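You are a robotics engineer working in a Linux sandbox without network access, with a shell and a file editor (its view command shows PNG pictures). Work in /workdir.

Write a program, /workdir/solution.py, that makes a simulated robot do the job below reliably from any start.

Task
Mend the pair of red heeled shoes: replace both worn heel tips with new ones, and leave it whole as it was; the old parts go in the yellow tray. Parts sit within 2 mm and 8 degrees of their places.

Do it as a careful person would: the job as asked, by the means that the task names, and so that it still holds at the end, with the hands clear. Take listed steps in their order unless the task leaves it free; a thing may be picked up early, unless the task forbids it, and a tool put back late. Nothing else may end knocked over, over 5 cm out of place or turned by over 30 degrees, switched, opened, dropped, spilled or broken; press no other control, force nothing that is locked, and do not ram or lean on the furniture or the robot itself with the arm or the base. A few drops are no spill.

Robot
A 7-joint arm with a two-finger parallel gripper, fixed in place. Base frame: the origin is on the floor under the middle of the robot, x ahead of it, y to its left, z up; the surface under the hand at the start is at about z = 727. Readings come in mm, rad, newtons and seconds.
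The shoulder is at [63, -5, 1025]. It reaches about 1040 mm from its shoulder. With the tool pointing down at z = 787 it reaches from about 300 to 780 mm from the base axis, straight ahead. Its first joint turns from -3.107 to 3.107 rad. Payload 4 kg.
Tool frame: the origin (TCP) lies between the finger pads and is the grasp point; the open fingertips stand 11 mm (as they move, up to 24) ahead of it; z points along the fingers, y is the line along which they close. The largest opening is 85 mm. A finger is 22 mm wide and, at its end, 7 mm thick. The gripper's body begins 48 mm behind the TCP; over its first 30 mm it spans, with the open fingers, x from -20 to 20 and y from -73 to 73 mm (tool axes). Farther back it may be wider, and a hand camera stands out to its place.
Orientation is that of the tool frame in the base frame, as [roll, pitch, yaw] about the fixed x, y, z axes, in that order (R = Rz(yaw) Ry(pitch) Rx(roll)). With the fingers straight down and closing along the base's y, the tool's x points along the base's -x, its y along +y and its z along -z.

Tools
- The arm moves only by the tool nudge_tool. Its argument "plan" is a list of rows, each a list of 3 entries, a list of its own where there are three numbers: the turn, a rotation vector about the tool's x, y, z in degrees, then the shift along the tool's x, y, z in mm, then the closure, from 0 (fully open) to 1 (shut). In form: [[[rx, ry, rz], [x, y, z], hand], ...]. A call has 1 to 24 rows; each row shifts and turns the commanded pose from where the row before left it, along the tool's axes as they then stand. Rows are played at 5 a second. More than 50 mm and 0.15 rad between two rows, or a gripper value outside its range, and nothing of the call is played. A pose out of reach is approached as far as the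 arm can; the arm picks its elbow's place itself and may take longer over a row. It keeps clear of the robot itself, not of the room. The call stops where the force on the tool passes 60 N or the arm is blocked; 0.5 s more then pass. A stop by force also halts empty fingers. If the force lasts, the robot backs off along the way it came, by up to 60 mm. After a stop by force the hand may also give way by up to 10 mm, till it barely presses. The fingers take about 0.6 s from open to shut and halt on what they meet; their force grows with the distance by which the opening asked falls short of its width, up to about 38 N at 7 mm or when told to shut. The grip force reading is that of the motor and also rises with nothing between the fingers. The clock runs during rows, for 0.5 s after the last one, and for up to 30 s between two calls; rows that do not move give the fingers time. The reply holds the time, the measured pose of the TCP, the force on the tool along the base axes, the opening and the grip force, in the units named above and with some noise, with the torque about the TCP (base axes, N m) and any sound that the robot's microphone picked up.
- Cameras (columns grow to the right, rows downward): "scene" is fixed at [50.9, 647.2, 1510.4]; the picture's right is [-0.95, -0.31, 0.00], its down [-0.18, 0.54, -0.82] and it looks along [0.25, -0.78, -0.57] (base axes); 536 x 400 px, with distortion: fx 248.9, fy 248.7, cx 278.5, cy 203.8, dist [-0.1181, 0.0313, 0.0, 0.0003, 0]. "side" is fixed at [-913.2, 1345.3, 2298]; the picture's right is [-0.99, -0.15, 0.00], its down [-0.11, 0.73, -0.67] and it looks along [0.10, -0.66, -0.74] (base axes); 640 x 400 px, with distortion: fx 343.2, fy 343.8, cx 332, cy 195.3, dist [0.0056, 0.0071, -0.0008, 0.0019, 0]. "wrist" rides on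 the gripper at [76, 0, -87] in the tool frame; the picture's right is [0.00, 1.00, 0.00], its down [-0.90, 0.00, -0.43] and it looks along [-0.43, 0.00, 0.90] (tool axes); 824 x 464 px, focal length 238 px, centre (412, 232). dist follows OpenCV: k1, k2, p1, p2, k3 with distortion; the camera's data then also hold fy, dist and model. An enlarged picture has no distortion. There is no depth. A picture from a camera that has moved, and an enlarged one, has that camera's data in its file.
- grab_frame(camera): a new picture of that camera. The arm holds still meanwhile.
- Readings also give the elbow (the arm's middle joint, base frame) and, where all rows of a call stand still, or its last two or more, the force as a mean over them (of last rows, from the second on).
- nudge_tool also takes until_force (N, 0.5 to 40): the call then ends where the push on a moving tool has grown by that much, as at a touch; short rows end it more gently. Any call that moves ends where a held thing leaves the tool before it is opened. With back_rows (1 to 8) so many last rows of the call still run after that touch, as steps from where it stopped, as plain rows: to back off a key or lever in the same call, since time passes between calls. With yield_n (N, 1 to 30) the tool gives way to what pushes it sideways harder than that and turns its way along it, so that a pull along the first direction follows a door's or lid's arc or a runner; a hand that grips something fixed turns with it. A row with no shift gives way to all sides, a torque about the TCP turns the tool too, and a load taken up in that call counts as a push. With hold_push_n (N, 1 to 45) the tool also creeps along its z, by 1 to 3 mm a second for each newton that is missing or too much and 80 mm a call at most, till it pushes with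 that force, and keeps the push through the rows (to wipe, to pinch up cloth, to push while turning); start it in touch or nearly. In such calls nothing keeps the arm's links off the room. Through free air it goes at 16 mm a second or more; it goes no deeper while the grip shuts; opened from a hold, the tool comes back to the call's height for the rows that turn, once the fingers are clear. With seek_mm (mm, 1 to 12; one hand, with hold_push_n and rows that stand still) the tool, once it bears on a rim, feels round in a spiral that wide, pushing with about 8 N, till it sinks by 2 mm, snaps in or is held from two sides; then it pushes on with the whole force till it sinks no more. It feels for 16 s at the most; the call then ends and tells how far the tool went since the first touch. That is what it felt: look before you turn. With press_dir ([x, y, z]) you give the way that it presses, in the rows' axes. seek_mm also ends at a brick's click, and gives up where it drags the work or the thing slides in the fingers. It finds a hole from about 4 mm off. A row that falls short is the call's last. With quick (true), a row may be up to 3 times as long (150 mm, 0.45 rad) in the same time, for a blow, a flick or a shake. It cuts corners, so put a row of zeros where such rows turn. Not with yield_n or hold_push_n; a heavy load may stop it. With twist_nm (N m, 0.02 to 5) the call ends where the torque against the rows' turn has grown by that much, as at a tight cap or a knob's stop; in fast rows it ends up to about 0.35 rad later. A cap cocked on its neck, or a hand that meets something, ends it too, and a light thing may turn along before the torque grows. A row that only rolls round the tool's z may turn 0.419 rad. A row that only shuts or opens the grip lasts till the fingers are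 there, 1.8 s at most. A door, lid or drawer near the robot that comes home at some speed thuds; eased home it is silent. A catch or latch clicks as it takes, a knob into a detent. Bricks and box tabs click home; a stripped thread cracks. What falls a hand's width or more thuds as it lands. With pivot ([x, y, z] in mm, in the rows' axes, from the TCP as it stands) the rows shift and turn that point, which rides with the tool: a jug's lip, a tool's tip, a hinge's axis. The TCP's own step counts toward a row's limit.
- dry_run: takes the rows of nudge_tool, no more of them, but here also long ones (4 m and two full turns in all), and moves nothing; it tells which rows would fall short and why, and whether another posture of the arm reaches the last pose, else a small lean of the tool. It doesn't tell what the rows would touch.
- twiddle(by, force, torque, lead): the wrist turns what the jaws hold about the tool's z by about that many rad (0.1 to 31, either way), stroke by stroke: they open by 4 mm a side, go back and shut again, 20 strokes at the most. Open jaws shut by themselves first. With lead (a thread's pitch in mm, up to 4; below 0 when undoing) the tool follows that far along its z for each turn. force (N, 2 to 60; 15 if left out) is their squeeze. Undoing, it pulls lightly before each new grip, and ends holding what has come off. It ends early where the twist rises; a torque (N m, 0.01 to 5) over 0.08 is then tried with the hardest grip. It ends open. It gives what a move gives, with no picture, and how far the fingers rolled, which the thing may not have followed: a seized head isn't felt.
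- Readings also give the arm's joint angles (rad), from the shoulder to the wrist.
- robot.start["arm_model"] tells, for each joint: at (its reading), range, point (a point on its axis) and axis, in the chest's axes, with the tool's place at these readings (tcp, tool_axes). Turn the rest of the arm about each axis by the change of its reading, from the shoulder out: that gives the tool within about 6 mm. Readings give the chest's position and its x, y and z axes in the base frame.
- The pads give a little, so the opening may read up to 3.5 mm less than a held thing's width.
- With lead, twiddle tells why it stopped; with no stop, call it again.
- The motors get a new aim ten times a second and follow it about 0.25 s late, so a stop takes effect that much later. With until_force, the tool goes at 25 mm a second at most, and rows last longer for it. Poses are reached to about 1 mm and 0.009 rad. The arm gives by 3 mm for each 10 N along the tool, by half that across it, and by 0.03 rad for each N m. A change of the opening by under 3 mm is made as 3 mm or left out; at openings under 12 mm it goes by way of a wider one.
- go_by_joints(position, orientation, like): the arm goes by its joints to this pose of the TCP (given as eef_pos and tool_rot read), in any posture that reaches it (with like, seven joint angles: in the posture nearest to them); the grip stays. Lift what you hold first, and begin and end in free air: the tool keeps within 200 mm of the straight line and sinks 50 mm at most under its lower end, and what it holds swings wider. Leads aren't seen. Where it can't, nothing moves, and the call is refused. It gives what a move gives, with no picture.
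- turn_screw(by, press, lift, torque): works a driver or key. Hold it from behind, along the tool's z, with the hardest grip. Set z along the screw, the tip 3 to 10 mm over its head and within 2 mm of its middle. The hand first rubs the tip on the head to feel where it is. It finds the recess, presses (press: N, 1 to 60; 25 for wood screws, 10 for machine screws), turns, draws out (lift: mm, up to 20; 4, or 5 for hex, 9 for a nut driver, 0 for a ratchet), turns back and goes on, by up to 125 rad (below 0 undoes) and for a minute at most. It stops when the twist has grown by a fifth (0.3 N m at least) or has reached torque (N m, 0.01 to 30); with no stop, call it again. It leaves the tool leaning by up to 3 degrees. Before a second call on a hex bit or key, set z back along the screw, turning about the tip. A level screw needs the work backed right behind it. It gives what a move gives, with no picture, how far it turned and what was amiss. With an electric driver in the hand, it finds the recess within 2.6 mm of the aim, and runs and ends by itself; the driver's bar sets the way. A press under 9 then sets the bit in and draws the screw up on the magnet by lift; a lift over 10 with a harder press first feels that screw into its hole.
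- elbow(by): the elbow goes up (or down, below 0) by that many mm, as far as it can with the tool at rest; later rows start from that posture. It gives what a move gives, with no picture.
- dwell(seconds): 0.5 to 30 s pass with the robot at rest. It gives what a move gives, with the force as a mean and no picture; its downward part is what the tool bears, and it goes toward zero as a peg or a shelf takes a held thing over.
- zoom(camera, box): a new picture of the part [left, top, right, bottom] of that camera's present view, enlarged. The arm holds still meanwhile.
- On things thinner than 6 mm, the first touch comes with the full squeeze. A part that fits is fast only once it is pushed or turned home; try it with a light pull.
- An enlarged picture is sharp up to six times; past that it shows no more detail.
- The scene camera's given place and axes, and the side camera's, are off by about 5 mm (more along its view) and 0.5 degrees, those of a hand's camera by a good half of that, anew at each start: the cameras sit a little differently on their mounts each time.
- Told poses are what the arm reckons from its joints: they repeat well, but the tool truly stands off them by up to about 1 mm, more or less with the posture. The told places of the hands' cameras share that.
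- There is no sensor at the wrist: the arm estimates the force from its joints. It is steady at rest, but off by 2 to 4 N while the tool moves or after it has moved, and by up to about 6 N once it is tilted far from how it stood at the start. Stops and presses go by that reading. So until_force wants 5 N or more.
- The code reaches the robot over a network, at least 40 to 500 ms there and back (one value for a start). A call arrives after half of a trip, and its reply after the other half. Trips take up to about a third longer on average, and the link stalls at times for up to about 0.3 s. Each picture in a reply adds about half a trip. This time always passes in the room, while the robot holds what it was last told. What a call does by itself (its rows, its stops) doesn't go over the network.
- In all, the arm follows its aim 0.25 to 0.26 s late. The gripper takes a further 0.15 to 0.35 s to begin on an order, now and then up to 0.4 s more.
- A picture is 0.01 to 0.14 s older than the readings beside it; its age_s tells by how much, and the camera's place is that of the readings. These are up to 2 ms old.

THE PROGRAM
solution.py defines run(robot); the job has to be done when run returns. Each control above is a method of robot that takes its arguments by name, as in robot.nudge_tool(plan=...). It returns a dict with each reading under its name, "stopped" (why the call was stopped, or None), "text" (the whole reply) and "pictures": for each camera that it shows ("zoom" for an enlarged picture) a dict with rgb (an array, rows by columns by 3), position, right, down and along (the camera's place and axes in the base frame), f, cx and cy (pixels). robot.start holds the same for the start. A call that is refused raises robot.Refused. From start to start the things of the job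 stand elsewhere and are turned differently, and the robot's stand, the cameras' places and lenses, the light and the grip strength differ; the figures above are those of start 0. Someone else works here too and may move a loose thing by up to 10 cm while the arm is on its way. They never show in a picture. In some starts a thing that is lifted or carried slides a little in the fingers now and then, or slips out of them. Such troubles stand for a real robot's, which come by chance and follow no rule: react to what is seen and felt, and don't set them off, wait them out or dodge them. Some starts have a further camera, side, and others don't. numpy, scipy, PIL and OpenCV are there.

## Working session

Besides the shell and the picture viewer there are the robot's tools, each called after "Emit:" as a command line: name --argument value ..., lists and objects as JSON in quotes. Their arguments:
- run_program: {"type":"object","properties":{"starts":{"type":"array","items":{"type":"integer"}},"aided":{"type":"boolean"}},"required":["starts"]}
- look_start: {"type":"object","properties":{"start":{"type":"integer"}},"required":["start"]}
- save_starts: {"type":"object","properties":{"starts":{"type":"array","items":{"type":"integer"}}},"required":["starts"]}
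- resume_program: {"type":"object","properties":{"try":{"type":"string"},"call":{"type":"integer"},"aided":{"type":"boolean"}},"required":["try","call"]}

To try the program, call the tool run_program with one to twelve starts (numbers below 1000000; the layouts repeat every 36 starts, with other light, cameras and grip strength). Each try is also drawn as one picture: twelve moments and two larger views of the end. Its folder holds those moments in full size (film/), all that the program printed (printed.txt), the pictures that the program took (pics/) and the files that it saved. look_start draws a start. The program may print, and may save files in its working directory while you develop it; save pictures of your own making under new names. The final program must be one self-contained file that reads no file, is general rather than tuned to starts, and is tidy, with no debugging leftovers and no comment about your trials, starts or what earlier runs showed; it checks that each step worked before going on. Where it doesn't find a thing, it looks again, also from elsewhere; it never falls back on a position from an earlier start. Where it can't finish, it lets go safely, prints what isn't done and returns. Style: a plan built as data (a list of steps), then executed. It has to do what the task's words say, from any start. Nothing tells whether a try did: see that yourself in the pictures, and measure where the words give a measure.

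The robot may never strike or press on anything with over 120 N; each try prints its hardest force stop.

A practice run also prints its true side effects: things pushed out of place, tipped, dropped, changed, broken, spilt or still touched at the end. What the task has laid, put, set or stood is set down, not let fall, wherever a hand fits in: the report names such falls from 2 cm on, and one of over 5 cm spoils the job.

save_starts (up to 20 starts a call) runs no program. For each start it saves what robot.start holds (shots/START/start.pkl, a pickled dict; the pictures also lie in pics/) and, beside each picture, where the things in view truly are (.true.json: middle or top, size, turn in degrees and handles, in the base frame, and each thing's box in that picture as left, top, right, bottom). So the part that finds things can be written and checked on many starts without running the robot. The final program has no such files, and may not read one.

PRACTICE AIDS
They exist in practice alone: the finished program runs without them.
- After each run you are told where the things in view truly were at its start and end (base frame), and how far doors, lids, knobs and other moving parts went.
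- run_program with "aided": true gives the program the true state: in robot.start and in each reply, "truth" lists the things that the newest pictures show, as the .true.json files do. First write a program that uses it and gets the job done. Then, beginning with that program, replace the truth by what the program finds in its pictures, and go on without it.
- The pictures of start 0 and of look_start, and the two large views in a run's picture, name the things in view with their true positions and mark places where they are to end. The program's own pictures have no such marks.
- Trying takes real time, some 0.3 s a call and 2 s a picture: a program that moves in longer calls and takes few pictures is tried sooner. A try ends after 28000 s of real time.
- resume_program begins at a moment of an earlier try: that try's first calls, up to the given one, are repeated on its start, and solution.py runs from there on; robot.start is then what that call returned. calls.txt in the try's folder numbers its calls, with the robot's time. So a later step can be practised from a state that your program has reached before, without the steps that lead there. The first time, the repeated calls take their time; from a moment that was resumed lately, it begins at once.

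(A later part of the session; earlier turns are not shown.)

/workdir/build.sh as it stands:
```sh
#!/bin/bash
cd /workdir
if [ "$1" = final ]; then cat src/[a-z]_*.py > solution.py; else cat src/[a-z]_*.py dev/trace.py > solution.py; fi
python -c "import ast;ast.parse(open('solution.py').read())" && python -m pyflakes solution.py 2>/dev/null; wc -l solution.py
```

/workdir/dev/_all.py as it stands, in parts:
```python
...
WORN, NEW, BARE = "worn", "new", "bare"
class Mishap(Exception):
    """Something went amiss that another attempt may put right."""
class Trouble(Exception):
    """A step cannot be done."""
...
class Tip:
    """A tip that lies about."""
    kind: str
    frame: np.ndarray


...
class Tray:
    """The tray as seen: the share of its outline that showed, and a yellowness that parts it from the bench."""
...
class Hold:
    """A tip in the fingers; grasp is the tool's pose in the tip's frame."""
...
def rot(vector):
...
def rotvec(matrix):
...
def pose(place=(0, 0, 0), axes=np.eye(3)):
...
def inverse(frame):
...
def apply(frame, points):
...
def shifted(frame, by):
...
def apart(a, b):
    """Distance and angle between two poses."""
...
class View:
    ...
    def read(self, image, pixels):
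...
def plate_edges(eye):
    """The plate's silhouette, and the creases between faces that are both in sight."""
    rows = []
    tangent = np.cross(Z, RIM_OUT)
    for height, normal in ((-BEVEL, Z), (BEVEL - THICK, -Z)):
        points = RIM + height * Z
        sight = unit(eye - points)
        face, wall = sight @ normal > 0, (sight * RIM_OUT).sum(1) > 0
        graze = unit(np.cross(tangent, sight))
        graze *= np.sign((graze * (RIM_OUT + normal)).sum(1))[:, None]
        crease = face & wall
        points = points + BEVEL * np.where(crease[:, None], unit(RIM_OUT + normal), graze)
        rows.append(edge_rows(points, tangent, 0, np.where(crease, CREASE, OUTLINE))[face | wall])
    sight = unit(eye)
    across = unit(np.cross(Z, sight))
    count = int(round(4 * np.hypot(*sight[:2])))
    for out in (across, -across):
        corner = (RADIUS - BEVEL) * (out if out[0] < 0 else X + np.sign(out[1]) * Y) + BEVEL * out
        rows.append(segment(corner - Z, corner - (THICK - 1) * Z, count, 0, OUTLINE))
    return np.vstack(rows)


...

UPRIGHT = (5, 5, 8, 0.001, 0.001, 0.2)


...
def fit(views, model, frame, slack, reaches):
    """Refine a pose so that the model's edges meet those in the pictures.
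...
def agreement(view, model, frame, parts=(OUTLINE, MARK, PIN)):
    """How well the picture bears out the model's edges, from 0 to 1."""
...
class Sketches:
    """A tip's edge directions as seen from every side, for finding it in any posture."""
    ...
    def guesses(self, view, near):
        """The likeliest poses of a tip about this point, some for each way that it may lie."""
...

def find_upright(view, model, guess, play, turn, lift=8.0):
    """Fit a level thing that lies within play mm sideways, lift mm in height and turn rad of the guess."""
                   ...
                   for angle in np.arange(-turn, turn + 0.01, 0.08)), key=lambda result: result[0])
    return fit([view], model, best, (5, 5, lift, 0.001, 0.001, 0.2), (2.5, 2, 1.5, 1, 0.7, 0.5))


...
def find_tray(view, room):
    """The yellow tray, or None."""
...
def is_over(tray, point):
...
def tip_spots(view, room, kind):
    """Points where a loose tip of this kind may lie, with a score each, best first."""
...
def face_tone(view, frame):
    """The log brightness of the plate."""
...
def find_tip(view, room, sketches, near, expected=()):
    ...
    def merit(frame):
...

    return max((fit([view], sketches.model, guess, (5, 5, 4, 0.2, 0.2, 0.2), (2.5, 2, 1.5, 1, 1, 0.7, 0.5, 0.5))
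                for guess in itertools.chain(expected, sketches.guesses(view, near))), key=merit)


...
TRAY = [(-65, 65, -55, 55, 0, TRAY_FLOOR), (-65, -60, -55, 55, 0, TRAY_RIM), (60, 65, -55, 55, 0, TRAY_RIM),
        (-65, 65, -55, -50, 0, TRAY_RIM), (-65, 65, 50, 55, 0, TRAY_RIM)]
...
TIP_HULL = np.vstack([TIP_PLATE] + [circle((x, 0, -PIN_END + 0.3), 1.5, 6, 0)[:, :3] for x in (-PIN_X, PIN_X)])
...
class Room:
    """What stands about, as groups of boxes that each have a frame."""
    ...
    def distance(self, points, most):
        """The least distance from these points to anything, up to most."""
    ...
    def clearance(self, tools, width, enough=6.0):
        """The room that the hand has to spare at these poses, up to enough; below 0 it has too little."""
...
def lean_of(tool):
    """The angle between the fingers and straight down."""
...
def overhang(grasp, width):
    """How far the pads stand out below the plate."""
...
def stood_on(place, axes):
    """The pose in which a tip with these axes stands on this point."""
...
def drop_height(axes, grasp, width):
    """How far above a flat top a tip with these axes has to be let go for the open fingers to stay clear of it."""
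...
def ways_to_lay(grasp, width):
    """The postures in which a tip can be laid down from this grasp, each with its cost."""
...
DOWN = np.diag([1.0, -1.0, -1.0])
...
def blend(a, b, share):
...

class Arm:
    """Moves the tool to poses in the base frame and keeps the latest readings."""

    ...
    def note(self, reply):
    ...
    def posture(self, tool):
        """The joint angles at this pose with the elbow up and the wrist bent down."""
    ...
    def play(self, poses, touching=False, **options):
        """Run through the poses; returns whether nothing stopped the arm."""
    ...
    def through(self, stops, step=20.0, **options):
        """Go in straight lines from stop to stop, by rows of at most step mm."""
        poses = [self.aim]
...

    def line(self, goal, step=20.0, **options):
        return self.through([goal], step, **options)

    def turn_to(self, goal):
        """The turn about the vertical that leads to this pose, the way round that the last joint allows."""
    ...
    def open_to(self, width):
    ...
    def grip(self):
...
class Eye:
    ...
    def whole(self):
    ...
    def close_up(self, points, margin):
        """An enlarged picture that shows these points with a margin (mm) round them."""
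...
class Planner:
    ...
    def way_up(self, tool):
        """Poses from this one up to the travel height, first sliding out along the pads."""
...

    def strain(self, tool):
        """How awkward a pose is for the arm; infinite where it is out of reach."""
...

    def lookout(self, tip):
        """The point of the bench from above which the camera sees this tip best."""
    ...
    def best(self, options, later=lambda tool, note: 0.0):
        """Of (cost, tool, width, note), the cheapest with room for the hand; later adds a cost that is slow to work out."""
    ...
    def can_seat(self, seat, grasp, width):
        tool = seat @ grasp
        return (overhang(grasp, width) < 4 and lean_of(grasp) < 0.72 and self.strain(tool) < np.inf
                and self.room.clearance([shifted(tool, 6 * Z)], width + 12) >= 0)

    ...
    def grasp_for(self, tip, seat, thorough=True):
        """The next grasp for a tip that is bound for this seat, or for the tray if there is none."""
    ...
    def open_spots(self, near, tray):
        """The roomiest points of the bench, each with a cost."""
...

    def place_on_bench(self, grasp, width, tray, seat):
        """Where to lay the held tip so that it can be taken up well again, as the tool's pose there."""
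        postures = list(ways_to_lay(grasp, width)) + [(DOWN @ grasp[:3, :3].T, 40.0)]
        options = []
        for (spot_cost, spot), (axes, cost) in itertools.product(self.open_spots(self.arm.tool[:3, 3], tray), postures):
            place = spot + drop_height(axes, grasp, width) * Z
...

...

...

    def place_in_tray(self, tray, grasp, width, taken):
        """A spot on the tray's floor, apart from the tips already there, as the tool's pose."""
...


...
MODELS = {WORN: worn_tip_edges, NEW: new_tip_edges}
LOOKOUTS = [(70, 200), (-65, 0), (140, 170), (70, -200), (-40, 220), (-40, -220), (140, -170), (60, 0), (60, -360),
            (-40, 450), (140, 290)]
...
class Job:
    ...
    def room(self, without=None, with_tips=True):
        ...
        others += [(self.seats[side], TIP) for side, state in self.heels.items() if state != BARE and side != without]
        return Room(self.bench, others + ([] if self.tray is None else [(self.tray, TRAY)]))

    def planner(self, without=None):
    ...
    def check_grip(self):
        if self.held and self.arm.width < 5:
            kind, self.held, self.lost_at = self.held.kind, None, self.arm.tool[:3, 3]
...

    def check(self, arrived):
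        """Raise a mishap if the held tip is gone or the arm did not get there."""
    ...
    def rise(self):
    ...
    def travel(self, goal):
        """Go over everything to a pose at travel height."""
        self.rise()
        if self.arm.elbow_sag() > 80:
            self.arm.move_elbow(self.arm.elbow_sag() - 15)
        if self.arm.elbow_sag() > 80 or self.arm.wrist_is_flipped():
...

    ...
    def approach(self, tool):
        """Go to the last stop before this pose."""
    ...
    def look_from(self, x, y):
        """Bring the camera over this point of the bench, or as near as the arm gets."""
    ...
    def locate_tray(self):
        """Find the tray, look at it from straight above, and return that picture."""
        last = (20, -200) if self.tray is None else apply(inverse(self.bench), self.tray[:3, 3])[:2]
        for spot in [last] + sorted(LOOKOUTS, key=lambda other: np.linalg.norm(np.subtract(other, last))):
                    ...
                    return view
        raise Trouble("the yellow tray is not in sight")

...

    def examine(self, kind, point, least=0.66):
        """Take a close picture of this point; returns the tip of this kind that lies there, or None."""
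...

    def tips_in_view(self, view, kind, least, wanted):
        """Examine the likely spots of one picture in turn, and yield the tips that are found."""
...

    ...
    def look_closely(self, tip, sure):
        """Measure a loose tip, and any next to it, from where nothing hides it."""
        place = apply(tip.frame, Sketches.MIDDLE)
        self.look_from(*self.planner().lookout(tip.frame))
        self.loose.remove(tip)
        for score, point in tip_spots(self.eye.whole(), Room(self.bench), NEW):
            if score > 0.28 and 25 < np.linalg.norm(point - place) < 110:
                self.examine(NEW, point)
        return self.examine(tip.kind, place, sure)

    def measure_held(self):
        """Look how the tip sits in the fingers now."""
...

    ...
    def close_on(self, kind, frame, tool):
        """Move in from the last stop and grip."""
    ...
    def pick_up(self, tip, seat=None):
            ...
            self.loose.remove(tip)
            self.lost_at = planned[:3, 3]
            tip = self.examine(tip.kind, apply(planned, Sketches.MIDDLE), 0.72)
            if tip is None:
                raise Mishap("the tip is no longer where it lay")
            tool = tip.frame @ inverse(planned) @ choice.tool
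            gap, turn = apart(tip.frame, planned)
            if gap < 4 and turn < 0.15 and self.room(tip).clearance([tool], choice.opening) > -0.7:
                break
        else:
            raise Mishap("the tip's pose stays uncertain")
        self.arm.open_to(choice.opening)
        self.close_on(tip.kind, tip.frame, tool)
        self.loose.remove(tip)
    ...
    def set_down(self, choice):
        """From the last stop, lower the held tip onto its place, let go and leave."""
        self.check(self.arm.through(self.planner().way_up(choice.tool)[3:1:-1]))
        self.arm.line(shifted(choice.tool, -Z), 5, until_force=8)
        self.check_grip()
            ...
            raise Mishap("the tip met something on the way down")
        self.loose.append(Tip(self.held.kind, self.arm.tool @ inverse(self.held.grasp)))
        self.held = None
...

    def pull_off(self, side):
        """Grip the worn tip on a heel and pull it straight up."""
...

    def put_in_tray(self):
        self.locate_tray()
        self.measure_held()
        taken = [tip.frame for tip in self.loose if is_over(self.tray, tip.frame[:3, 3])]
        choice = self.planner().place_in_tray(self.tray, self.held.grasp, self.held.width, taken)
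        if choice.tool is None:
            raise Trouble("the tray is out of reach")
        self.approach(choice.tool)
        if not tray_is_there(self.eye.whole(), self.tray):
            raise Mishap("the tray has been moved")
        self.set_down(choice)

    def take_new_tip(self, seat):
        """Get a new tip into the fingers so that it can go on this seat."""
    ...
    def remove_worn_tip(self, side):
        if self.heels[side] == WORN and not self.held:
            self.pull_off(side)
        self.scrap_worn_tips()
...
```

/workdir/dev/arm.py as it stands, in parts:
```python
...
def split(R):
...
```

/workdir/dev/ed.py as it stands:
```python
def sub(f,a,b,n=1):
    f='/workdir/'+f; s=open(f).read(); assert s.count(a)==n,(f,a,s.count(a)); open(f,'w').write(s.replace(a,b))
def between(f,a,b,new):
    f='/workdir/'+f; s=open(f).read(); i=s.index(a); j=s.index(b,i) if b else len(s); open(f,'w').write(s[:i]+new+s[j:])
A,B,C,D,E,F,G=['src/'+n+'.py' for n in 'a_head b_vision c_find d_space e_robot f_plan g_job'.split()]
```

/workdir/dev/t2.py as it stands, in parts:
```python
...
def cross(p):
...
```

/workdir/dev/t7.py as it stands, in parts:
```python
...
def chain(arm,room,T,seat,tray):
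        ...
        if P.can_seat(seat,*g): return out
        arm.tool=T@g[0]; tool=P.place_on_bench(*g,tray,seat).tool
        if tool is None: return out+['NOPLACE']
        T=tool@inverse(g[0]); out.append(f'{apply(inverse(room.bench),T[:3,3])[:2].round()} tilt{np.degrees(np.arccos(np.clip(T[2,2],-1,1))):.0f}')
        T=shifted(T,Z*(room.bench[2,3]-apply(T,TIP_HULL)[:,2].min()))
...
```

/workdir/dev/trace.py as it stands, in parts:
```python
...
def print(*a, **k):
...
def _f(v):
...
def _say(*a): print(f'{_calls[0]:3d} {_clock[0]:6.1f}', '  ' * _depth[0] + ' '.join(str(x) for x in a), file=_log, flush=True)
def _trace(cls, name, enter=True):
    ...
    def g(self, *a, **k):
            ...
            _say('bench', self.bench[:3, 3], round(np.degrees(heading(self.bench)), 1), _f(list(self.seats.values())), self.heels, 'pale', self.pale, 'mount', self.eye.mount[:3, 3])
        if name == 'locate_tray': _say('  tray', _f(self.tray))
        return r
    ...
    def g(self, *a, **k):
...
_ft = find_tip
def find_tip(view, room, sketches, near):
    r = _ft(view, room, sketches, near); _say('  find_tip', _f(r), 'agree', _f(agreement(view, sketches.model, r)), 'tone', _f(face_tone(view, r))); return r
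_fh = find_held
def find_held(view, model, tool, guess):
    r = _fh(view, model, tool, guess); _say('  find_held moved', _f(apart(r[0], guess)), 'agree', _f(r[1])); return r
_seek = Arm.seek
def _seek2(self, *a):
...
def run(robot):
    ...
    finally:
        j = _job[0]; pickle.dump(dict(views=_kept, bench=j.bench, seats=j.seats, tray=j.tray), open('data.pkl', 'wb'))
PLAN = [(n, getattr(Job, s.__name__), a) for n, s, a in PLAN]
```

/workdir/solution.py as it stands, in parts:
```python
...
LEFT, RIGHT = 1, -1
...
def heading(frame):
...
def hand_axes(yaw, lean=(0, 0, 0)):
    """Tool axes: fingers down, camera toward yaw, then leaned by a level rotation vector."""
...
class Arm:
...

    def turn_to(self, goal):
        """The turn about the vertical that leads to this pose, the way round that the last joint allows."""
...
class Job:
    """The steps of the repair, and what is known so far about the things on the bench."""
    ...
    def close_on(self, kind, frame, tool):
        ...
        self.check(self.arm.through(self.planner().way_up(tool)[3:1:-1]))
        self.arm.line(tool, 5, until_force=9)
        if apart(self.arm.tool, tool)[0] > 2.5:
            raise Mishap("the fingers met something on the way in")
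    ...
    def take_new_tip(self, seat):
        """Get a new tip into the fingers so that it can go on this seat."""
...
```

```bash
cd /workdir/dev && python - <<'E'
from ed import *
sub(A,'''    """A tip that lies about."""
    kind: str
    frame: np.ndarray
''','''    """A tip that lies about, and how well the picture bore it out."""
    kind: str
    frame: np.ndarray
    quality: float = 0.0
''')
between(C,'''    return max((fit([view], sketches.model, guess''','def find_held','''    best = max((fit([view], sketches.model, guess, (5, 5, 4, 0.2, 0.2, 0.2), (2.5, 2, 1.5, 1, 1, 0.7, 0.5, 0.5))
                for guess in itertools.chain(expected, sketches.guesses(view, near))), key=merit)
    upward = best[:3, np.argmax(np.abs(best[2, :3]))]
    flat = pose(best[:3, 3], rot(np.cross(upward, Z) * np.sign(upward[2])) @ best[:3, :3])
    flat = fit([view], sketches.model, flat, UPRIGHT, (1.5, 1, 0.7, 0.5))
    return flat if merit(flat) > merit(best) - 2.5 else best


''')
sub(C,'''def find_upright(view, model, guess, play, turn, lift=8.0):''','''def find_upright(view, model, guess, play, turn, lift=UPRIGHT[2]):''')
sub(C,'(5, 5, lift, 0.001, 0.001, 0.2)','(*UPRIGHT[:2], lift, *UPRIGHT[3:])')
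sub(B,'UPRIGHT = (5, 5, 8, 0.001, 0.001, 0.2)\n','UPRIGHT = (5, 5, 8, 0.001, 0.001, 0.2)  # the slack of a thing that cannot tilt\n')
# arm
sub(E,'''class Arm:''','''def straight(stops, step):
    """Poses in straight lines from the first stop on through the others, at most step mm apart."""
    poses = []
    for start, stop in zip(stops, stops[1:]):
        gap, turn = apart(start, stop)
        count = int(max(gap / step, turn / 0.1)) + 1
        poses += [blend(start, stop, (k + 1) / count) for k in range(count)]
    return poses


class Arm:''')
between(E,'''        """Go in straight lines from stop''','''    def line(''','''        return self.play(straight([self.aim, *stops], step), **options)

''')
sub(E,'''            rows = []
            for goal in poses[first:first + 24]:
                step = inverse(self.aim) @ goal
                rows.append([np.degrees(rotvec(step[:3, :3])).tolist(), step[:3, 3].tolist(), self.closure])
                self.aim = goal
            self.note(self.robot.nudge_tool(plan=rows, **options))
''','''            goals = poses[first:first + 24]
            steps = [inverse(start) @ goal for start, goal in zip([self.aim] + goals, goals)]
            rows = [[np.degrees(rotvec(step[:3, :3])).tolist(), step[:3, 3].tolist(), self.closure] for step in steps]
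            self.note(self.robot.nudge_tool(plan=rows, **options))
            self.aim = goals[-1]
''')
# planner
sub(F,'''        return (overhang(grasp, width) < 4 and lean_of(grasp) < 0.72 and self.strain(tool) < np.inf
                and self.room.clearance([shifted(tool, 6 * Z)], width + 12) >= 0)''','''        return (np.abs(grasp[:2, 1]).max() > 0.98 and overhang(grasp, width) < 4 and lean_of(grasp) < 0.72
                and self.strain(tool) < np.inf and self.room.clearance([shifted(tool, 6 * Z)], width + 12) >= 0)''')
sub(F,'''    def strain(self''','''    def low_way(self, goal, hold):
        """Stops by which the held tip gets to this pose close over the bench, or None if there is no room for that."""
        here = self.arm.tool
        corners = pose(goal[:3, 3], here[:3, :3]), pose(here[:3, 3], goal[:3, :3])
        for lift, corner in itertools.product((0, 25, 50), corners if abs(self.arm.turn_to(goal)) < 2 else ()):
            stops = [shifted(stop, lift * Z) for stop in (here, corner, goal)] + [goal]
            poses = straight([here] + stops, 12)
            hull = np.vstack([apply(tool @ inverse(hold.grasp), TIP_HULL[::3]) for tool in poses])
            if (self.room.distance(hull, 4) >= 4 and self.room.clearance(poses, hold.width, 1) >= 0
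                    and all(self.strain(tool) < np.inf for tool in poses)):
                return stops
        return None

    def strain(self''')
between(F,'    def place_on_bench','    def place_in_tray','''    def place_on_bench(self, hold, tray, seat):
        """Where to lay the held tip so that it can be taken up well again, as the tool's pose there."""
        postures = list(ways_to_lay(hold.grasp, hold.width)) + [(DOWN @ hold.grasp[:3, :3].T, 40.0)]
        options = []
        for (spot_cost, spot), (axes, cost) in itertools.product(self.open_spots(self.arm.tool[:3, 3], tray), postures):
            place = spot + drop_height(axes, hold.grasp, hold.width) * Z
            for yaw in np.arange(12) * np.pi / 6:
                tool = stood_on(place, rot(yaw * Z) @ axes) @ hold.grasp
                options.append((spot_cost + cost + 0.2 * apart(tool, self.arm.tool)[1], tool, hold.width, cost))

        def sequel(tool, expected):
            retaking = self.grasp_for(tool @ inverse(hold.grasp), seat, False).cost
            return np.clip(retaking - expected - 2, 0, 7) + (0 if self.low_way(self.way_up(tool)[3], hold) else 1.5)

        return self.best(options, sequel)

''')
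sub(F,'def place_in_tray(self, tray, grasp, width, taken):','def place_in_tray(self, tray, hold, taken):')
sub(F,'''        options = []
        for x, y, quarter, lean''','''        grasp, width, options = hold.grasp, hold.width, []
        for x, y, quarter, lean''')
# job
sub(G,'[(self.tray, TRAY)]','[(self.tray.frame, TRAY)]')
between(G,'        last = (20, -200)','        raise Trouble("the yellow tray is not','''        last = (20, -200) if self.tray is None else apply(inverse(self.bench), self.tray.frame[:3, 3])[:2]
        for spot in [last] + sorted(LOOKOUTS, key=lambda other: np.linalg.norm(np.subtract(other, last))):
            for _ in range(3):
                self.look_from(*spot)
                view = self.eye.whole()
                tray = find_tray(view, Room(self.bench))
                if tray is None:
                    break
                spot, before = apply(inverse(self.bench), tray.frame[:3, 3])[:2], spot
                if tray.share > 0.7 and np.linalg.norm(spot - before) < 30:
                    self.tray = tray
                    return view
''')
between(G,'    def examine(','    def tips_in_view','''    def examine(self, kind, point, least=0.66, expected=()):
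        """Take a close picture of this point; returns the tip of this kind that lies there, or None."""
        view = self.eye.close_up(point, 42)
        frame = find_tip(view, self.room(with_tips=False), self.sketches[kind], point, expected)
        found = Tip(kind, frame, agreement(view, MODELS[kind], frame))
        lowest = apply(frame, TIP_HULL)[:, 2].min() - self.bench[2, 3]
        if found.quality < least or not -8 < lowest < 32 or (face_tone(view, frame) > self.pale - 0.45) != (kind == WORN):
            return None
        self.loose = [tip for tip in self.loose if apart(tip.frame, frame)[0] > 16] + [found]
        return found

    def examine_again(self, tip, least):
        self.loose.remove(tip)
        return self.examine(tip.kind, apply(tip.frame, Sketches.MIDDLE), least, [tip.frame])

''')
between(G,'''        place = apply(tip.frame, Sketches.MIDDLE)
        self.look_from''','    def measure_held','''        self.look_from(*self.planner().lookout(tip.frame))
        tip = self.examine_again(tip, sure)
        for score, point in tip_spots(self.eye.whole(), Room(self.bench), NEW) if tip else ():
            if score > 0.28 and 25 < np.linalg.norm(point - apply(tip.frame, Sketches.MIDDLE)) < 110:
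                self.examine(NEW, point)
        return tip if tip in self.loose else None

''')
between(G,'''            self.loose.remove(tip)
            self.lost_at = planned''','''        self.arm.open_to(choice.opening)
        self.close_on(tip.kind''','''            self.lost_at = planned[:3, 3]
            tip = self.examine_again(tip, 0.55)
            if tip and np.less(apart(tip.frame, planned), (4, 0.15)).all():
                break
            if not tip or tip.quality < 0.72:
                raise Mishap("the tip is no longer where it lay")
        else:
            raise Mishap("the tip's pose stays uncertain")
        tools = [blend(choice.tool, tip.frame @ inverse(planned) @ choice.tool, share) for share in (1, 0.7, 0.35)]
        tool = next((tool for tool in tools if self.room(tip).clearance([tool], choice.opening) > -0.4), choice.tool)
''')
between(G,'''        self.rise()
        self.measure_held()
        choice = self.planner().place_on_bench''','    def pull_off','''        planner = self.planner()
        choice = planner.place_on_bench(self.held, self.tray, seat)
        if choice.tool is None:
            raise Trouble("there is no room to lay the tip down")
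        stops = planner.low_way(planner.way_up(choice.tool)[3], self.held)
        if stops:
            self.check(self.arm.through(stops, 15))
        else:
            self.approach(choice.tool)
        self.set_down(choice)

''')
between(G,'    def put_in_tray','    def take_new_tip','''    def put_in_tray(self):
        taken = [tip.frame for tip in self.loose if is_over(self.tray, tip.frame[:3, 3])]
        for trusted in (False, False, True):
            choice = self.planner().place_in_tray(self.tray.frame, self.held, taken)
            if choice.tool is None:
                raise Trouble("the tray is out of reach")
            self.approach(choice.tool)
            if trusted or tray_misfit(self.eye.whole(), self.tray) < 0.13:
                break
            self.locate_tray()
        self.set_down(choice)

''')
between(G,'''        self.check(self.arm.through(self.planner().way_up(choice.tool)[3:1:-1]))
        self.arm.line(shifted(choice.tool, -Z)''','''        self.loose.append(Tip(self.held.kind''','''        def lowest():
            return apply(choice.tool @ inverse(self.held.grasp), TIP_HULL)[:, 2].min()

        planned = lowest()
        self.measure_held()
        tool = shifted(choice.tool, max(planned - lowest(), 0) * Z)
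        self.check(self.arm.line(self.planner().way_up(tool)[2]))
        self.arm.line(shifted(tool, -Z), 5, until_force=8)
        self.check_grip()
        if apart(self.arm.tool, tool)[0] > 12:
            self.arm.line(self.planner().way_up(tool)[3])
            raise Mishap("the tip met something on the way down")
''')
sub(G,'''        if self.heels[side] == WORN and not self.held:
            self.pull_off(side)''','''        if self.tray is None:
            self.locate_tray()
        if self.heels[side] == WORN and not self.held:
            self.pull_off(side)''')
sub(G,'''if self.held and self.arm.width < 5:''','''if self.held and (self.arm.width < 5 or "left the tool" in str(self.arm.stopped)):''')
sub('dev/trace.py',"_f(self.tray))","_f(self.tray.frame), self.tray.share, self.tray.level)")
sub('dev/trace.py',"tray=j.tray)","tray=j.tray and j.tray.frame)")
sub('dev/trace.py',"def find_tip(view, room, sketches, near):\n    r = _ft(view, room, sketches, near)","def find_tip(view, room, sketches, near, e=()):\n    r = _ft(view, room, sketches, near, e)")
sub('dev/trace.py',"_seek = Arm.seek","""_tm = tray_misfit
def tray_misfit(*a):
    r = _tm(*a); _say('tray_misfit', _f(r)); return r
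_trace(Job, 'approach')
_seek = Arm.seek""")
sub('dev/t7.py',"arm.tool=T@g[0]; tool=P.place_on_bench(*g,tray,seat).tool","arm.tool=arm.aim=P.way_up(T@g[0])[3]; arm.joints=arm.posture(arm.tool); tool=P.place_on_bench(Hold(NEW,*g),Tray(tray,1,0),seat).tool")
sub('dev/t7.py',"        T=tool@inverse(g[0]);","        out.append('low' if P.low_way(P.way_up(tool)[3],Hold(NEW,*g)) else 'HIGH')\n        T=tool@inverse(g[0]);")
E
cd .. && ./build.sh && cd dev && time python t7.py real
```

```text
1754 solution.py
1 [ 26. 132.  17.] yaw 180 [c10.2 play12 lean23 clr5.4] low [  0. 237.] tilt35 [c0.7 play12 lean30 clr6.0] 0.8s
3 [-72.  34.  20.] yaw 40 [c6.4 play12 lean25 clr3.9] 0.1s
8 [ 29. 122.  18.] yaw -117 [c14.6 play12 lean21 clr0.7] low [-33. 245.] tilt35 [c1.4 play12 lean20 clr6.0] 12.2s
11 [-60. -31.  20.] yaw -161 [c11.0 play12 lean20 clr6.0] low [ -57. -327.] tilt0 [c0.0 play12 lean0 clr6.0] 0.9s
12 [-64.  -5.  17.] yaw -140 [c11.6 play12 lean14 clr3.9] low [-59. 245.] tilt35 [c0.7 play12 lean30 clr6.0] 9.4s
17 [176. 151.  20.] yaw -93 [c14.0 play12 lean30 clr3.3] low [-25. 242.] tilt35 [c1.5 play12 lean30 clr6.0] 16.3s
21 [ 28. 127.  18.] yaw 75 [c15.6 play12 lean24 clr1.9] low [-27. 240.] tilt35 [c1.4 play12 lean20 clr6.0] 4.6s
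22 [178. 140.  20.] yaw 168 [c16.4 play12 lean45 clr4.7] HIGH [-60. 244.] tilt0 [c0.0 play12 lean0 clr6.0] 14.1s
22 [-61.  50.  17.] yaw 63 [c5.1 play12 lean30 clr3.9] 0.0s
23 [ 54. 123.  17.] yaw -47 [c13.2 play12 lean30 clr1.3] low [-60. 244.] tilt0 [c0.0 play12 lean0 clr6.0] 1.2s
25 [-61.  92.  17.] yaw -28 [c12.1 play12 lean22 clr4.2] low [-64. 240.] tilt35 [c1.1 play12 lean20 clr6.0] 0.4s
26 [125. 125.  20.] yaw 43 [c10.6 play12 lean30 clr5.1] low [ -3. 237.] tilt0 [c0.0 play12 lean0 clr6.0] 0.5s
27 [106. 191.  17.] yaw 141 [c5.8 play12 lean12 clr1.3] 0.0s
28 [145. 135.  20.] yaw -35 [c12.0 play12 lean30 clr3.5] low [-33. 243.] tilt0 [c0.0 play12 lean0 clr6.0] 0.8s
30 [133. 130.  17.] yaw -129 [c8.0 play12 lean45 clr0.7] 0.0s
31 [-13. 125.  17.] yaw 131 [c13.0 play12 lean14 clr1.7] low [-32. 238.] tilt35 [c1.7 play12 lean15 clr6.0] 0.5s
32 [144. 261.  20.] yaw 14 [c10.6 play12 lean30 clr6.0] low [ -0. 240.] tilt0 [c0.0 play12 lean0 clr6.0] 0.4s
35 [-61. -66.  17.] yaw -25 [c16.7 play7 lean16 clr0.7] low [ -65. -328.] tilt35 [c1.1 play12 lean20 clr6.0] 9.0s
35 [ 60. 220.  20.] yaw 118 [c9.8 play12 lean15 clr6.0] low [  3. 237.] tilt0 [c0.1 play12 lean5 clr6.0] 0.2s
real	1m13.358s
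user	1m13.302s
sys	0m0.140s
```

```bash
cd /workdir/dev && python - <<'E'
from ed import *
between(G,'    def check_grip','    def rise','''    def check_grip(self):
        if self.held and self.arm.width < self.held.width - 4:
            self.arm.grip()
            if self.arm.width < 5:
                kind, self.held, self.lost_at = self.held.kind, None, self.arm.tool[:3, 3]
                raise Mishap(f"a {kind} tip slipped out of the fingers")
            self.held.width = self.arm.width

    def check(self, arrived):
        """Raise a mishap if the held tip is gone or the arm did not get there."""
        reason = self.arm.stopped or "out of reach"
        self.check_grip()
        if not arrived:
            raise Mishap(f"the arm did not get through ({reason})")

''')
E
cd .. && ./build.sh
cat > /workdir/lg <<'E'
#!/bin/bash
# condensed log: lg run [from-pattern]
cut -c1-${W:-170} /workdir/runs/$1/log.txt | sed -n "/${2:-find_shoes}/,\$p" | grep -v "look_closely\|search ->\|examine.*-> Tip\|measure_held -> True\|! None \[\]\|pick_up\|set_down\|locate_tray\|! stopped in row 3: it sank\|close_on" | sed 's/  */ /g'
E
chmod +x /workdir/lg
```

```text
1758 solution.py
```

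Emit:
run_program --starts '[6]'

```text
start 6: the program ran to its end; ended at 244 s after 130 calls; force stops 0; side effects: none; picture: runs/021_start6/film.png
truly, at the start (base frame, mm): black heel tip middle [569.0, -138.0, 735.0], turned -128.0 degrees; black heel tip middle [627.0, 99.0, 735.0], turned -24.0 degrees; worn heel tip middle [668.0, -126.0, 865.0], turned 39.0 degrees; worn heel tip middle [602.0, -45.0, 865.0], turned 39.0 degrees; scrap top [778.0, -227.0, 729.0], turned -51.0 degrees
truly, at the end (base frame, mm): black heel tip middle [602.0, -45.0, 866.0], turned 39.0 degrees; black heel tip middle [668.0, -126.0, 865.0], turned 39.0 degrees; worn heel tip middle [808.0, -213.0, 738.0], turned 130.0 degrees; worn heel tip middle [750.0, -246.0, 738.0], turned -50.0 degrees; scrap top [778.0, -227.0, 729.0], turned -51.0 degrees; yellow tray middle [778.0, -227.0, 739.0], turned -51.0 degrees; blue centre cleat middle [392.0, 126.0, 744.0], turned -51.0 degrees; short orange stud middle [363.0, 161.0, 745.0], turned -51.0 degrees
Both heels have new tips, and the worn ones are in the yellow tray.
```

Emit:
run_program --starts '[26,27,28,29,30,31,32,33,34,35]'

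```text
start 26: the program ran to its end; ended at 205 s after 133 calls; force stops 0; side effects: none; picture: runs/022_start26/film.png
truly, at the start (base frame, mm): black heel tip middle [166.0, 517.0, 743.0], turned 138.0 degrees; black heel tip middle [63.0, 497.0, 743.0], turned -104.0 degrees; worn heel tip middle [354.0, 410.0, 872.0], turned 95.0 degrees; worn heel tip middle [250.0, 400.0, 872.0], turned 95.0 degrees; scrap top [499.0, 446.0, 736.0], turned 5.0 degrees; yellow tray middle [499.0, 446.0, 746.0], turned 5.0 degrees; blue centre cleat middle [-8.0, 321.0, 751.0], turned 5.0 degrees
truly, at the end (base frame, mm): black heel tip middle [250.0, 401.0, 872.0], turned 95.0 degrees; black heel tip middle [354.0, 410.0, 872.0], turned 95.0 degrees; worn heel tip middle [497.0, 473.0, 747.0], turned 96.0 degrees; worn heel tip middle [503.0, 415.0, 747.0], turned 95.0 degrees; scrap top [499.0, 446.0, 736.0], turned 5.0 degrees; yellow tray middle [499.0, 446.0, 746.0], turned 5.0 degrees; blue centre cleat middle [-8.0, 321.0, 751.0], turned 5.0 degrees; short orange stud middle [-54.0, 317.0, 752.0], turned 5.0 degrees
Trying again: the tip is no longer where it lay.
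Both heels have new tips, and the worn ones are in the yellow tray.

start 27: the program ran to its end; ended at 198 s after 117 calls; force stops 0; side effects: none; picture: runs/022_start27/film.png
truly, at the start (base frame, mm): black heel tip middle [603.0, 254.0, 746.0], turned 141.0 degrees; black heel tip middle [436.0, -18.0, 746.0], turned -71.0 degrees; worn heel tip middle [501.0, 16.0, 876.0], turned 0.0 degrees; worn heel tip middle [501.0, 120.0, 876.0], turned 0.0 degrees; scrap top [525.0, -132.0, 740.0], turned -90.0 degrees
truly, at the end (base frame, mm): black heel tip middle [501.0, 120.0, 876.0], turned 0.0 degrees; black heel tip middle [502.0, 16.0, 876.0], turned 0.0 degrees; worn heel tip middle [554.0, -132.0, 750.0], turned 0.0 degrees; worn heel tip middle [494.0, -131.0, 750.0], turned 0.0 degrees; scrap top [525.0, -132.0, 740.0], turned -90.0 degrees; yellow tray middle [525.0, -132.0, 750.0], turned -90.0 degrees; blue centre cleat middle [443.0, 385.0, 755.0], turned -90.0 degrees; short orange stud middle [443.0, 431.0, 756.0], turned -90.0 degrees
Both heels have new tips, and the worn ones are in the yellow tray.

start 28: the program ran to its end; ended at 272 s after 158 calls; force stops 0; side effects: none; picture: runs/022_start28/film.png
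truly, at the start (base frame, mm): black heel tip middle [351.0, 321.0, 733.0], turned -14.0 degrees; black heel tip middle [356.0, 536.0, 733.0], turned 50.0 degrees; worn heel tip middle [530.0, 375.0, 863.0], turned 85.0 degrees; worn heel tip middle [426.0, 384.0, 863.0], turned 85.0 degrees; scrap top [679.0, 386.0, 727.0], turned -5.0 degrees; blue centre cleat middle [157.0, 349.0, 741.0], turned -5.0 degrees; short orange stud middle [111.0, 353.0, 743.0], turned -5.0 degrees; short orange stud middle [66.0, 356.0, 743.0], turned -5.0 degrees
truly, at the end (base frame, mm): black heel tip middle [530.0, 376.0, 864.0], turned 86.0 degrees; black heel tip middle [426.0, 384.0, 863.0], turned 86.0 degrees; worn heel tip middle [682.0, 414.0, 736.0], turned -3.0 degrees; worn heel tip middle [678.0, 356.0, 737.0], turned 176.0 degrees; scrap top [679.0, 386.0, 727.0], turned -5.0 degrees; yellow tray middle [679.0, 386.0, 737.0], turned -5.0 degrees; blue centre cleat middle [157.0, 349.0, 741.0], turned -5.0 degrees; short orange stud middle [111.0, 353.0, 743.0], turned -5.0 degrees
Trying again: the tip is no longer where it lay.
Both heels have new tips, and the worn ones are in the yellow tray.

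start 29: the program ran to its end; ended at 185 s after 117 calls; force stops 0; side effects: none; picture: runs/022_start29/film.png
truly, at the start (base frame, mm): black heel tip middle [713.0, 320.0, 739.0], turned -123.0 degrees; black heel tip middle [649.0, 280.0, 739.0], turned -145.0 degrees; worn heel tip middle [595.0, -22.0, 868.0], turned 3.0 degrees; worn heel tip middle [590.0, 82.0, 868.0], turned 3.0 degrees; scrap top [625.0, -169.0, 732.0], turned -87.0 degrees; yellow tray middle [625.0, -169.0, 742.0], turned -87.0 degrees
truly, at the end (base frame, mm): black heel tip middle [595.0, -22.0, 869.0], turned 3.0 degrees; black heel tip middle [590.0, 82.0, 868.0], turned 3.0 degrees; worn heel tip middle [652.0, -169.0, 743.0], turned 3.0 degrees; worn heel tip middle [592.0, -171.0, 743.0], turned 3.0 degrees; scrap top [625.0, -169.0, 732.0], turned -87.0 degrees; yellow tray middle [625.0, -169.0, 742.0], turned -87.0 degrees; blue centre cleat middle [521.0, 343.0, 747.0], turned -87.0 degrees; short orange stud middle [519.0, 389.0, 748.0], turned -87.0 degrees
Both heels have new tips, and the worn ones are in the yellow tray.

start 30: the program ran to its end; ended at 321 s after 149 calls; force stops 0; side effects: none; picture: runs/022_start30/film.png
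truly, at the start (base frame, mm): black heel tip middle [359.0, 503.0, 740.0], turned -45.0 degrees; black heel tip middle [523.0, 278.0, 741.0], turned 107.0 degrees; worn heel tip middle [522.0, 347.0, 871.0], turned 84.0 degrees; worn heel tip middle [418.0, 358.0, 871.0], turned 84.0 degrees; scrap top [671.0, 353.0, 735.0], turned -6.0 degrees
truly, at the end (base frame, mm): black heel tip middle [418.0, 358.0, 870.0], turned 84.0 degrees; black heel tip middle [522.0, 347.0, 870.0], turned 84.0 degrees; worn heel tip middle [672.0, 324.0, 744.0], turned 174.0 degrees; worn heel tip middle [670.0, 385.0, 744.0], turned 84.0 degrees; scrap top [671.0, 353.0, 735.0], turned -6.0 degrees; yellow tray middle [671.0, 353.0, 745.0], turned -6.0 degrees; blue centre cleat middle [149.0, 331.0, 749.0], turned -6.0 degrees; short orange stud middle [103.0, 336.0, 751.0], turned -6.0 degrees
Trying again: the fingers met something on the way in.
Both heels have new tips, and the worn ones are in the yellow tray.

start 31: the program ran to its end; ended at 217 s after 136 calls; force stops 0; side effects: none; picture: runs/022_start31/film.png
truly, at the start (base frame, mm): black heel tip middle [266.0, 463.0, 747.0], turned 178.0 degrees; black heel tip middle [314.0, 600.0, 748.0], turned -85.0 degrees; worn heel tip middle [403.0, 345.0, 877.0], turned 47.0 degrees; worn heel tip middle [328.0, 416.0, 877.0], turned 47.0 degrees; scrap top [526.0, 259.0, 741.0], turned -43.0 degrees; yellow tray middle [526.0, 259.0, 751.0], turned -43.0 degrees
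truly, at the end (base frame, mm): black heel tip middle [328.0, 416.0, 877.0], turned 47.0 degrees; black heel tip middle [404.0, 345.0, 877.0], turned 47.0 degrees; worn heel tip middle [501.0, 232.0, 752.0], turned 47.0 degrees; worn heel tip middle [545.0, 278.0, 752.0], turned 46.0 degrees; scrap top [526.0, 259.0, 741.0], turned -43.0 degrees; yellow tray middle [526.0, 259.0, 751.0], turned -43.0 degrees; blue centre cleat middle [97.0, 557.0, 756.0], turned -43.0 degrees; short orange stud middle [63.0, 589.0, 757.0], turned -43.0 degrees
Both heels have new tips, and the worn ones are in the yellow tray.

start 32: the program ran to its end; ended at 284 s after 147 calls; force stops 0; side effects: none; picture: runs/022_start32/film.png
truly, at the start (base frame, mm): black heel tip middle [294.0, 649.0, 745.0], turned 65.0 degrees; black heel tip middle [420.0, 286.0, 744.0], turned -174.0 degrees; worn heel tip middle [448.0, 341.0, 875.0], turned 51.0 degrees; worn heel tip middle [367.0, 406.0, 875.0], turned 51.0 degrees; scrap top [578.0, 266.0, 739.0], turned -39.0 degrees; blue centre cleat middle [125.0, 528.0, 753.0], turned -39.0 degrees
truly, at the end (base frame, mm): black heel tip middle [367.0, 406.0, 875.0], turned 51.0 degrees; black heel tip middle [448.0, 341.0, 875.0], turned 51.0 degrees; worn heel tip middle [592.0, 293.0, 749.0], turned -39.0 degrees; worn heel tip middle [555.0, 239.0, 749.0], turned 51.0 degrees; scrap top [578.0, 266.0, 739.0], turned -39.0 degrees; yellow tray middle [578.0, 266.0, 749.0], turned -39.0 degrees; blue centre cleat middle [125.0, 528.0, 753.0], turned -39.0 degrees; short orange stud middle [89.0, 557.0, 755.0], turned -39.0 degrees
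Both heels have new tips, and the worn ones are in the yellow tray.

start 33: the program ran to its end; ended at 167 s after 117 calls; force stops 0; side effects: none; picture: runs/022_start33/film.png
truly, at the start (base frame, mm): black heel tip middle [679.0, 343.0, 734.0], turned -153.0 degrees; black heel tip middle [509.0, 266.0, 734.0], turned -140.0 degrees; worn heel tip middle [605.0, 36.0, 864.0], turned 1.0 degrees; worn heel tip middle [603.0, 140.0, 864.0], turned 1.0 degrees; scrap top [630.0, -112.0, 728.0], turned -89.0 degrees; blue centre cleat middle [543.0, 404.0, 742.0], turned -89.0 degrees; short orange stud middle [542.0, 450.0, 744.0], turned -89.0 degrees; short orange stud middle [541.0, 496.0, 744.0], turned -89.0 degrees; short orange stud middle [540.0, 542.0, 744.0], turned -89.0 degrees
truly, at the end (base frame, mm): black heel tip middle [603.0, 140.0, 864.0], turned 1.0 degrees; black heel tip middle [605.0, 36.0, 864.0], turned 1.0 degrees; worn heel tip middle [600.0, -112.0, 738.0], turned 1.0 degrees; worn heel tip middle [657.0, -112.0, 738.0], turned 1.0 degrees; scrap top [630.0, -112.0, 728.0], turned -89.0 degrees; yellow tray middle [630.0, -112.0, 738.0], turned -89.0 degrees; blue centre cleat middle [543.0, 404.0, 742.0], turned -89.0 degrees; short orange stud middle [542.0, 450.0, 744.0], turned -89.0 degrees
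Both heels have new tips, and the worn ones are in the yellow tray.

start 34: the program ran to its end; ended at 178 s after 125 calls; force stops 0; side effects: none; picture: runs/022_start34/film.png
truly, at the start (base frame, mm): black heel tip middle [625.0, 386.0, 732.0], turned -61.0 degrees; black heel tip middle [543.0, 176.0, 732.0], turned -138.0 degrees; worn heel tip middle [622.0, 46.0, 862.0], turned 4.0 degrees; worn heel tip middle [615.0, 150.0, 862.0], turned 4.0 degrees; scrap top [656.0, -100.0, 726.0], turned -86.0 degrees; blue centre cleat middle [540.0, 410.0, 740.0], turned -86.0 degrees; short orange stud middle [536.0, 456.0, 742.0], turned -86.0 degrees; short orange stud middle [533.0, 501.0, 742.0], turned -86.0 degrees; short orange stud middle [529.0, 547.0, 742.0], turned -86.0 degrees; short orange stud middle [526.0, 593.0, 742.0], turned -86.0 degrees
truly, at the end (base frame, mm): black heel tip middle [615.0, 150.0, 862.0], turned 4.0 degrees; black heel tip middle [623.0, 46.0, 862.0], turned 4.0 degrees; worn heel tip middle [625.0, -103.0, 736.0], turned 4.0 degrees; worn heel tip middle [683.0, -98.0, 736.0], turned 4.0 degrees; scrap top [656.0, -100.0, 726.0], turned -86.0 degrees; yellow tray middle [656.0, -100.0, 736.0], turned -86.0 degrees; blue centre cleat middle [540.0, 410.0, 740.0], turned -86.0 degrees; short orange stud middle [536.0, 456.0, 742.0], turned -86.0 degrees
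Trying again: the tip is no longer where it lay.
Both heels have new tips, and the worn ones are in the yellow tray.

start 35: the program ran to its end; ended at 317 s after 166 calls; force stops 0; side effects: none; picture: runs/022_start35/film.png
truly, at the start (base frame, mm): black heel tip middle [579.0, 106.0, 732.0], turned -22.0 degrees; black heel tip middle [681.0, 393.0, 733.0], turned 121.0 degrees; worn heel tip middle [637.0, 118.0, 863.0], turned 4.0 degrees; worn heel tip middle [631.0, 222.0, 863.0], turned 4.0 degrees; scrap top [669.0, -28.0, 727.0], turned -86.0 degrees
truly, at the end (base frame, mm): black heel tip middle [638.0, 118.0, 863.0], turned 4.0 degrees; black heel tip middle [631.0, 222.0, 863.0], turned 4.0 degrees; worn heel tip middle [636.0, -31.0, 737.0], turned 3.0 degrees; worn heel tip middle [697.0, -27.0, 737.0], turned 3.0 degrees; scrap top [669.0, -28.0, 727.0], turned -86.0 degrees; yellow tray middle [669.0, -28.0, 737.0], turned -86.0 degrees; blue centre cleat middle [558.0, 483.0, 742.0], turned -86.0 degrees; short orange stud middle [555.0, 529.0, 743.0], turned -86.0 degrees
Both heels have new tips, and the worn ones are in the yellow tray.
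```

```bash
cd /workdir && ls runs/022_start30; cat > sm <<'E'
#!/usr/bin/env python
import sys,glob,re,os
for r in sorted(glob.glob(f'/workdir/runs/{sys.argv[1]}_*'),key=lambda r:int(r.split('start')[-1])):
    s=open(r+'/log.txt').read()
    F=[[float(x) for x in m.split()] for m in re.findall(r' F \[([^\]]*)\]',s)]
    ends=re.findall(r'read_heel -?1 -> \(new, <\[([^\]]*)\]',s)
    mv=[m for m in re.findall(r'find_held moved \(([\d.]+), ([\d.]+)\) agree ([\d.]+)',s) if float(m[0])>4 or float(m[1])>.25 or float(m[2])<.65]
    print(r.split('start')[-1],'snap',len(re.findall(r"! .*heard: snap",s)),'thud',s.count('thud'),'press',s.count(' press_home'),'lay',s.count(' lay_aside'),'stretch',s.count(' stretch'),'elbow',s.count('ELBOW'),'short',s.count('SHORT'),
      'maxF',max(max(map(abs,f)) for f in F) if F else 0,'z',[e.split()[2] for e in ends],'misfit',max(re.findall(r'tray_misfit ([\d.]+)',s) or [0]),'held',mv)
E
chmod +x sm; ./sm 022; ./lg 022_start30 "fit_new_tip 1" | head -40
```

```text
calls.txt
data.pkl
film
film.png
log.txt
pics
printed.txt
solution.py
26 snap 2 thud 0 press 0 lay 0 stretch 0 elbow 0 short 0 maxF 18.7 z ['149.', '149.2'] misfit 0.01 held []
27 snap 2 thud 0 press 0 lay 0 stretch 0 elbow 0 short 0 maxF 17.8 z ['150.3', '150.1'] misfit 0.01 held []
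28 snap 2 thud 0 press 0 lay 1 stretch 0 elbow 0 short 0 maxF 22.1 z ['150.2', '151.1'] misfit 0.18 held [('6.78', '0.11', '0.80'), ('1.59', '0.02', '0.60'), ('0.97', '0.01', '0.59')]
29 snap 2 thud 0 press 0 lay 0 stretch 0 elbow 0 short 0 maxF 22.2 z ['150.', '150.5'] misfit 0.02 held []
30 snap 2 thud 0 press 1 lay 0 stretch 0 elbow 0 short 0 maxF 22.4 z ['149.2', '149.1'] misfit 0.06 held []
31 snap 2 thud 0 press 0 lay 1 stretch 0 elbow 0 short 0 maxF 20.2 z ['149.8', '149.7'] misfit 0.09 held [('2.89', '0.04', '0.63')]
32 snap 2 thud 0 press 1 lay 1 stretch 0 elbow 0 short 0 maxF 22.7 z ['150.1', '150.1'] misfit 0.01 held [('4.87', '0.08', '0.75')]
33 snap 2 thud 0 press 0 lay 0 stretch 0 elbow 0 short 0 maxF 28.2 z ['149.2', '149.5'] misfit 0.11 held []
34 snap 2 thud 0 press 0 lay 0 stretch 0 elbow 0 short 0 maxF 20.3 z ['149.9', '150.'] misfit 0.06 held []
35 snap 2 thud 0 press 1 lay 2 stretch 0 elbow 0 short 0 maxF 27.2 z ['150.', '150.3'] misfit 0.07 held [('4.44', '0.03', '0.69'), ('0.47', '0.01', '0.64')]
 61 120.7 fit_new_tip 1
 61 120.7 search new
 64 127.7 find_tip <[132.1 129.5 17.5] [ 35. 1. -128.]> agree 0.94 tone 4.24
 66 131.6 find_tip <[132.5 130.2 17. ] [ 36. 1. -128.]> agree 0.93 tone 4.26
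 67 131.6 grasp_for 8.58 46.00 <[122.6 137.7 27.1] [179. 46. 141.]> [ 0. -4.1 15.5] lean 10 yaw -90 0.1s
 67 131.6 approach <[122.6 137.7 27.1] [179. 46. 141.]>
 73 146.5 find_tip <[132.3 130.4 17.5] [ 34. 0. -128.]> agree 0.90 tone 3.87
 75 150.7 ! stopped in row 3: the force on the tool changed by as much as was asked; the commanded pos [] F [-1. -1.5 0.6] w 45.6 <[122.2 138.3 44.6] [179. 4
## Trying again: the fingers met something on the way in.
 75 150.7 fit_new_tip 1
 75 150.7 search new
 82 163.7 find_tip <[132.4 130.1 16.8] [ 35. 1. -128.]> agree 0.94 tone 4.16
 83 163.7 find_tip <[132.4 130.1 16.7] [ 35. 1. -128.]> agree 0.93 tone 4.21
 84 163.7 grasp_for 8.59 41.00 <[122.6 137.6 27. ] [179. 45. 141.]> [ 0. -4.1 15.5] lean 10 yaw -90 0.0s
 84 163.7 approach <[122.6 137.6 27. ] [179. 45. 141.]>
 90 181.1 find_tip <[132.2 130.5 17.5] [ 34. 0. -128.]> agree 0.91 tone 3.83
 93 187.9 held [-1.2 -0.2 15.6] [-7.7 -7.6 89.7] w 32.3
 95 190.2 find_held moved (0.58, 0.01) agree 0.87
 95 190.2 held [-1.7 -0.1 16. ] [-7.2 -7.8 89.5] w 32.3
 95 190.2 insert 1
100 205.7 read_heel 1 -> (bare, <[ -1.2 52.6 148.6] [-0. -0. 1.]>)
101 205.7 find_held moved (0.30, 0.02) agree 0.83
101 205.7 held [-1.8 -0.1 16.3] [-6.6 -6.5 89.5] w 32.3
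103 228.0 SEEK ['mean force: [-0.08, 0.18, 7.58]', 'the tool went since the first touch: [0.2, -1.0, -3.7]'] <[ -1.5 48.9 169. ] [-179. 9. -89.]> F [-5.5 12.5 
105 233.0 press_home 1
106 235.2 approach <[ -0. 52. 174.] [180. 0. 0.]>
109 244.1 ! stopped in row 10: the force on the tool changed by as much as was asked; the commanded po [] F [0.8 0. 1.4] w 0.0 <[ 0. 51.2 178.2] [-180. -0. 
113 250.7 ! None ['heard: snap'] F [-2.2 -2.2 20.2] w 0.0 <[ 0.4 51.8 173.6] [180. -0. -0.]> aim z -7.40 
117 256.1 read_heel 1 -> (new, <[ -0.1 52.1 149.2] [-0. 0. -0.]>)
117 256.1 fit_new_tip -1
117 256.1 search new
122 262.4 find_tip <[-68.4 -61.5 19. ] [-0. 0. 23.]> agree 0.96 tone 4.22
124 266.0 find_tip <[-67.9 -61. 19.5] [-0. 0. 23.]> agree 0.97 tone 4.22
125 266.0 grasp_for 1.85 46.00 <[-72.5 -63. 34.8] [-180. 20. -157.]> [-5. -0. 15.2] lean 20 yaw 180 0.1s
125 266.0 approach <[-72.5 -63. 34.8] [-180. 20. -157.]>
128 276.6 find_tip <[-68.4 -60.2 20.4] [-0. 0. 23.]> agree 0.86 tone 4.36
131 283.3 held [ 0.5 0.1 16.7] [-31.4 0.5 177.2] w 32.3
133 285.6 find_held moved (0.52, 0.01) agree 0.78
133 285.6 held [ 0.1 -0. 16.9] [-32. 0.8 176.9] w 32.3
133 285.6 insert -1
```

```bash
cd /workdir/dev && python - <<'E'
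from ed import *
sub(E,'''    def turn_to(self''','''    def feel(self, goal, force):
        """Go slowly till the tool touches something; a single stop may be noise, so it goes on once more."""
        return any(self.line(goal, 5, until_force=force) or apart(self.tool, goal)[0] < 2.5 for _ in range(2))

    def turn_to(self''')
sub(G,'''        self.arm.line(tool, 5, until_force=9)
''','''        self.arm.feel(tool, 9)
''')
sub(G,"self.arm.line(shifted(tool, -Z), 5, until_force=8)","self.arm.feel(shifted(tool, -Z), 8)")
E
cat > exp3.py <<'E'

_rng = np.random.default_rng()
def _drop(job):
    job.take_new_tip(job.seats[LEFT])
    while True:
        p = np.array([_rng.uniform(-60, 150), _rng.uniform(-330, 290), 0])
        axes = job.arm.tool[:3, :3]
        t = pose(apply(job.bench, p + (0, 0, _rng.uniform(70, 110))), rot(np.append(_rng.uniform(-.5, .5, 2), 0)) @ hand_axes(heading(job.bench) + _rng.uniform(-1.5, 1.5)))
        P = job.planner()
        if P.strain(t) < 3 and job.room().clearance(P.way_up(t), 60) > 2: break
    job.approach(t); job.arm.line(t); _say('DROP', _f(t))
    job.held, job.lost_at = None, job.arm.tool[:3, 3]; job.arm.open_to(56)
def _last(job): job.take_new_tip(job.seats[LEFT])
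PLAN = [PLAN[0], ('tray', Job.locate_tray, ())] + [(f'drop {k}', _drop, ()) for k in range(4)] + [('last', _last, ()), PLAN[-1]]
E
cd .. && ./build.sh && cat dev/exp3.py >> solution.py
```

```text
1762 solution.py
```

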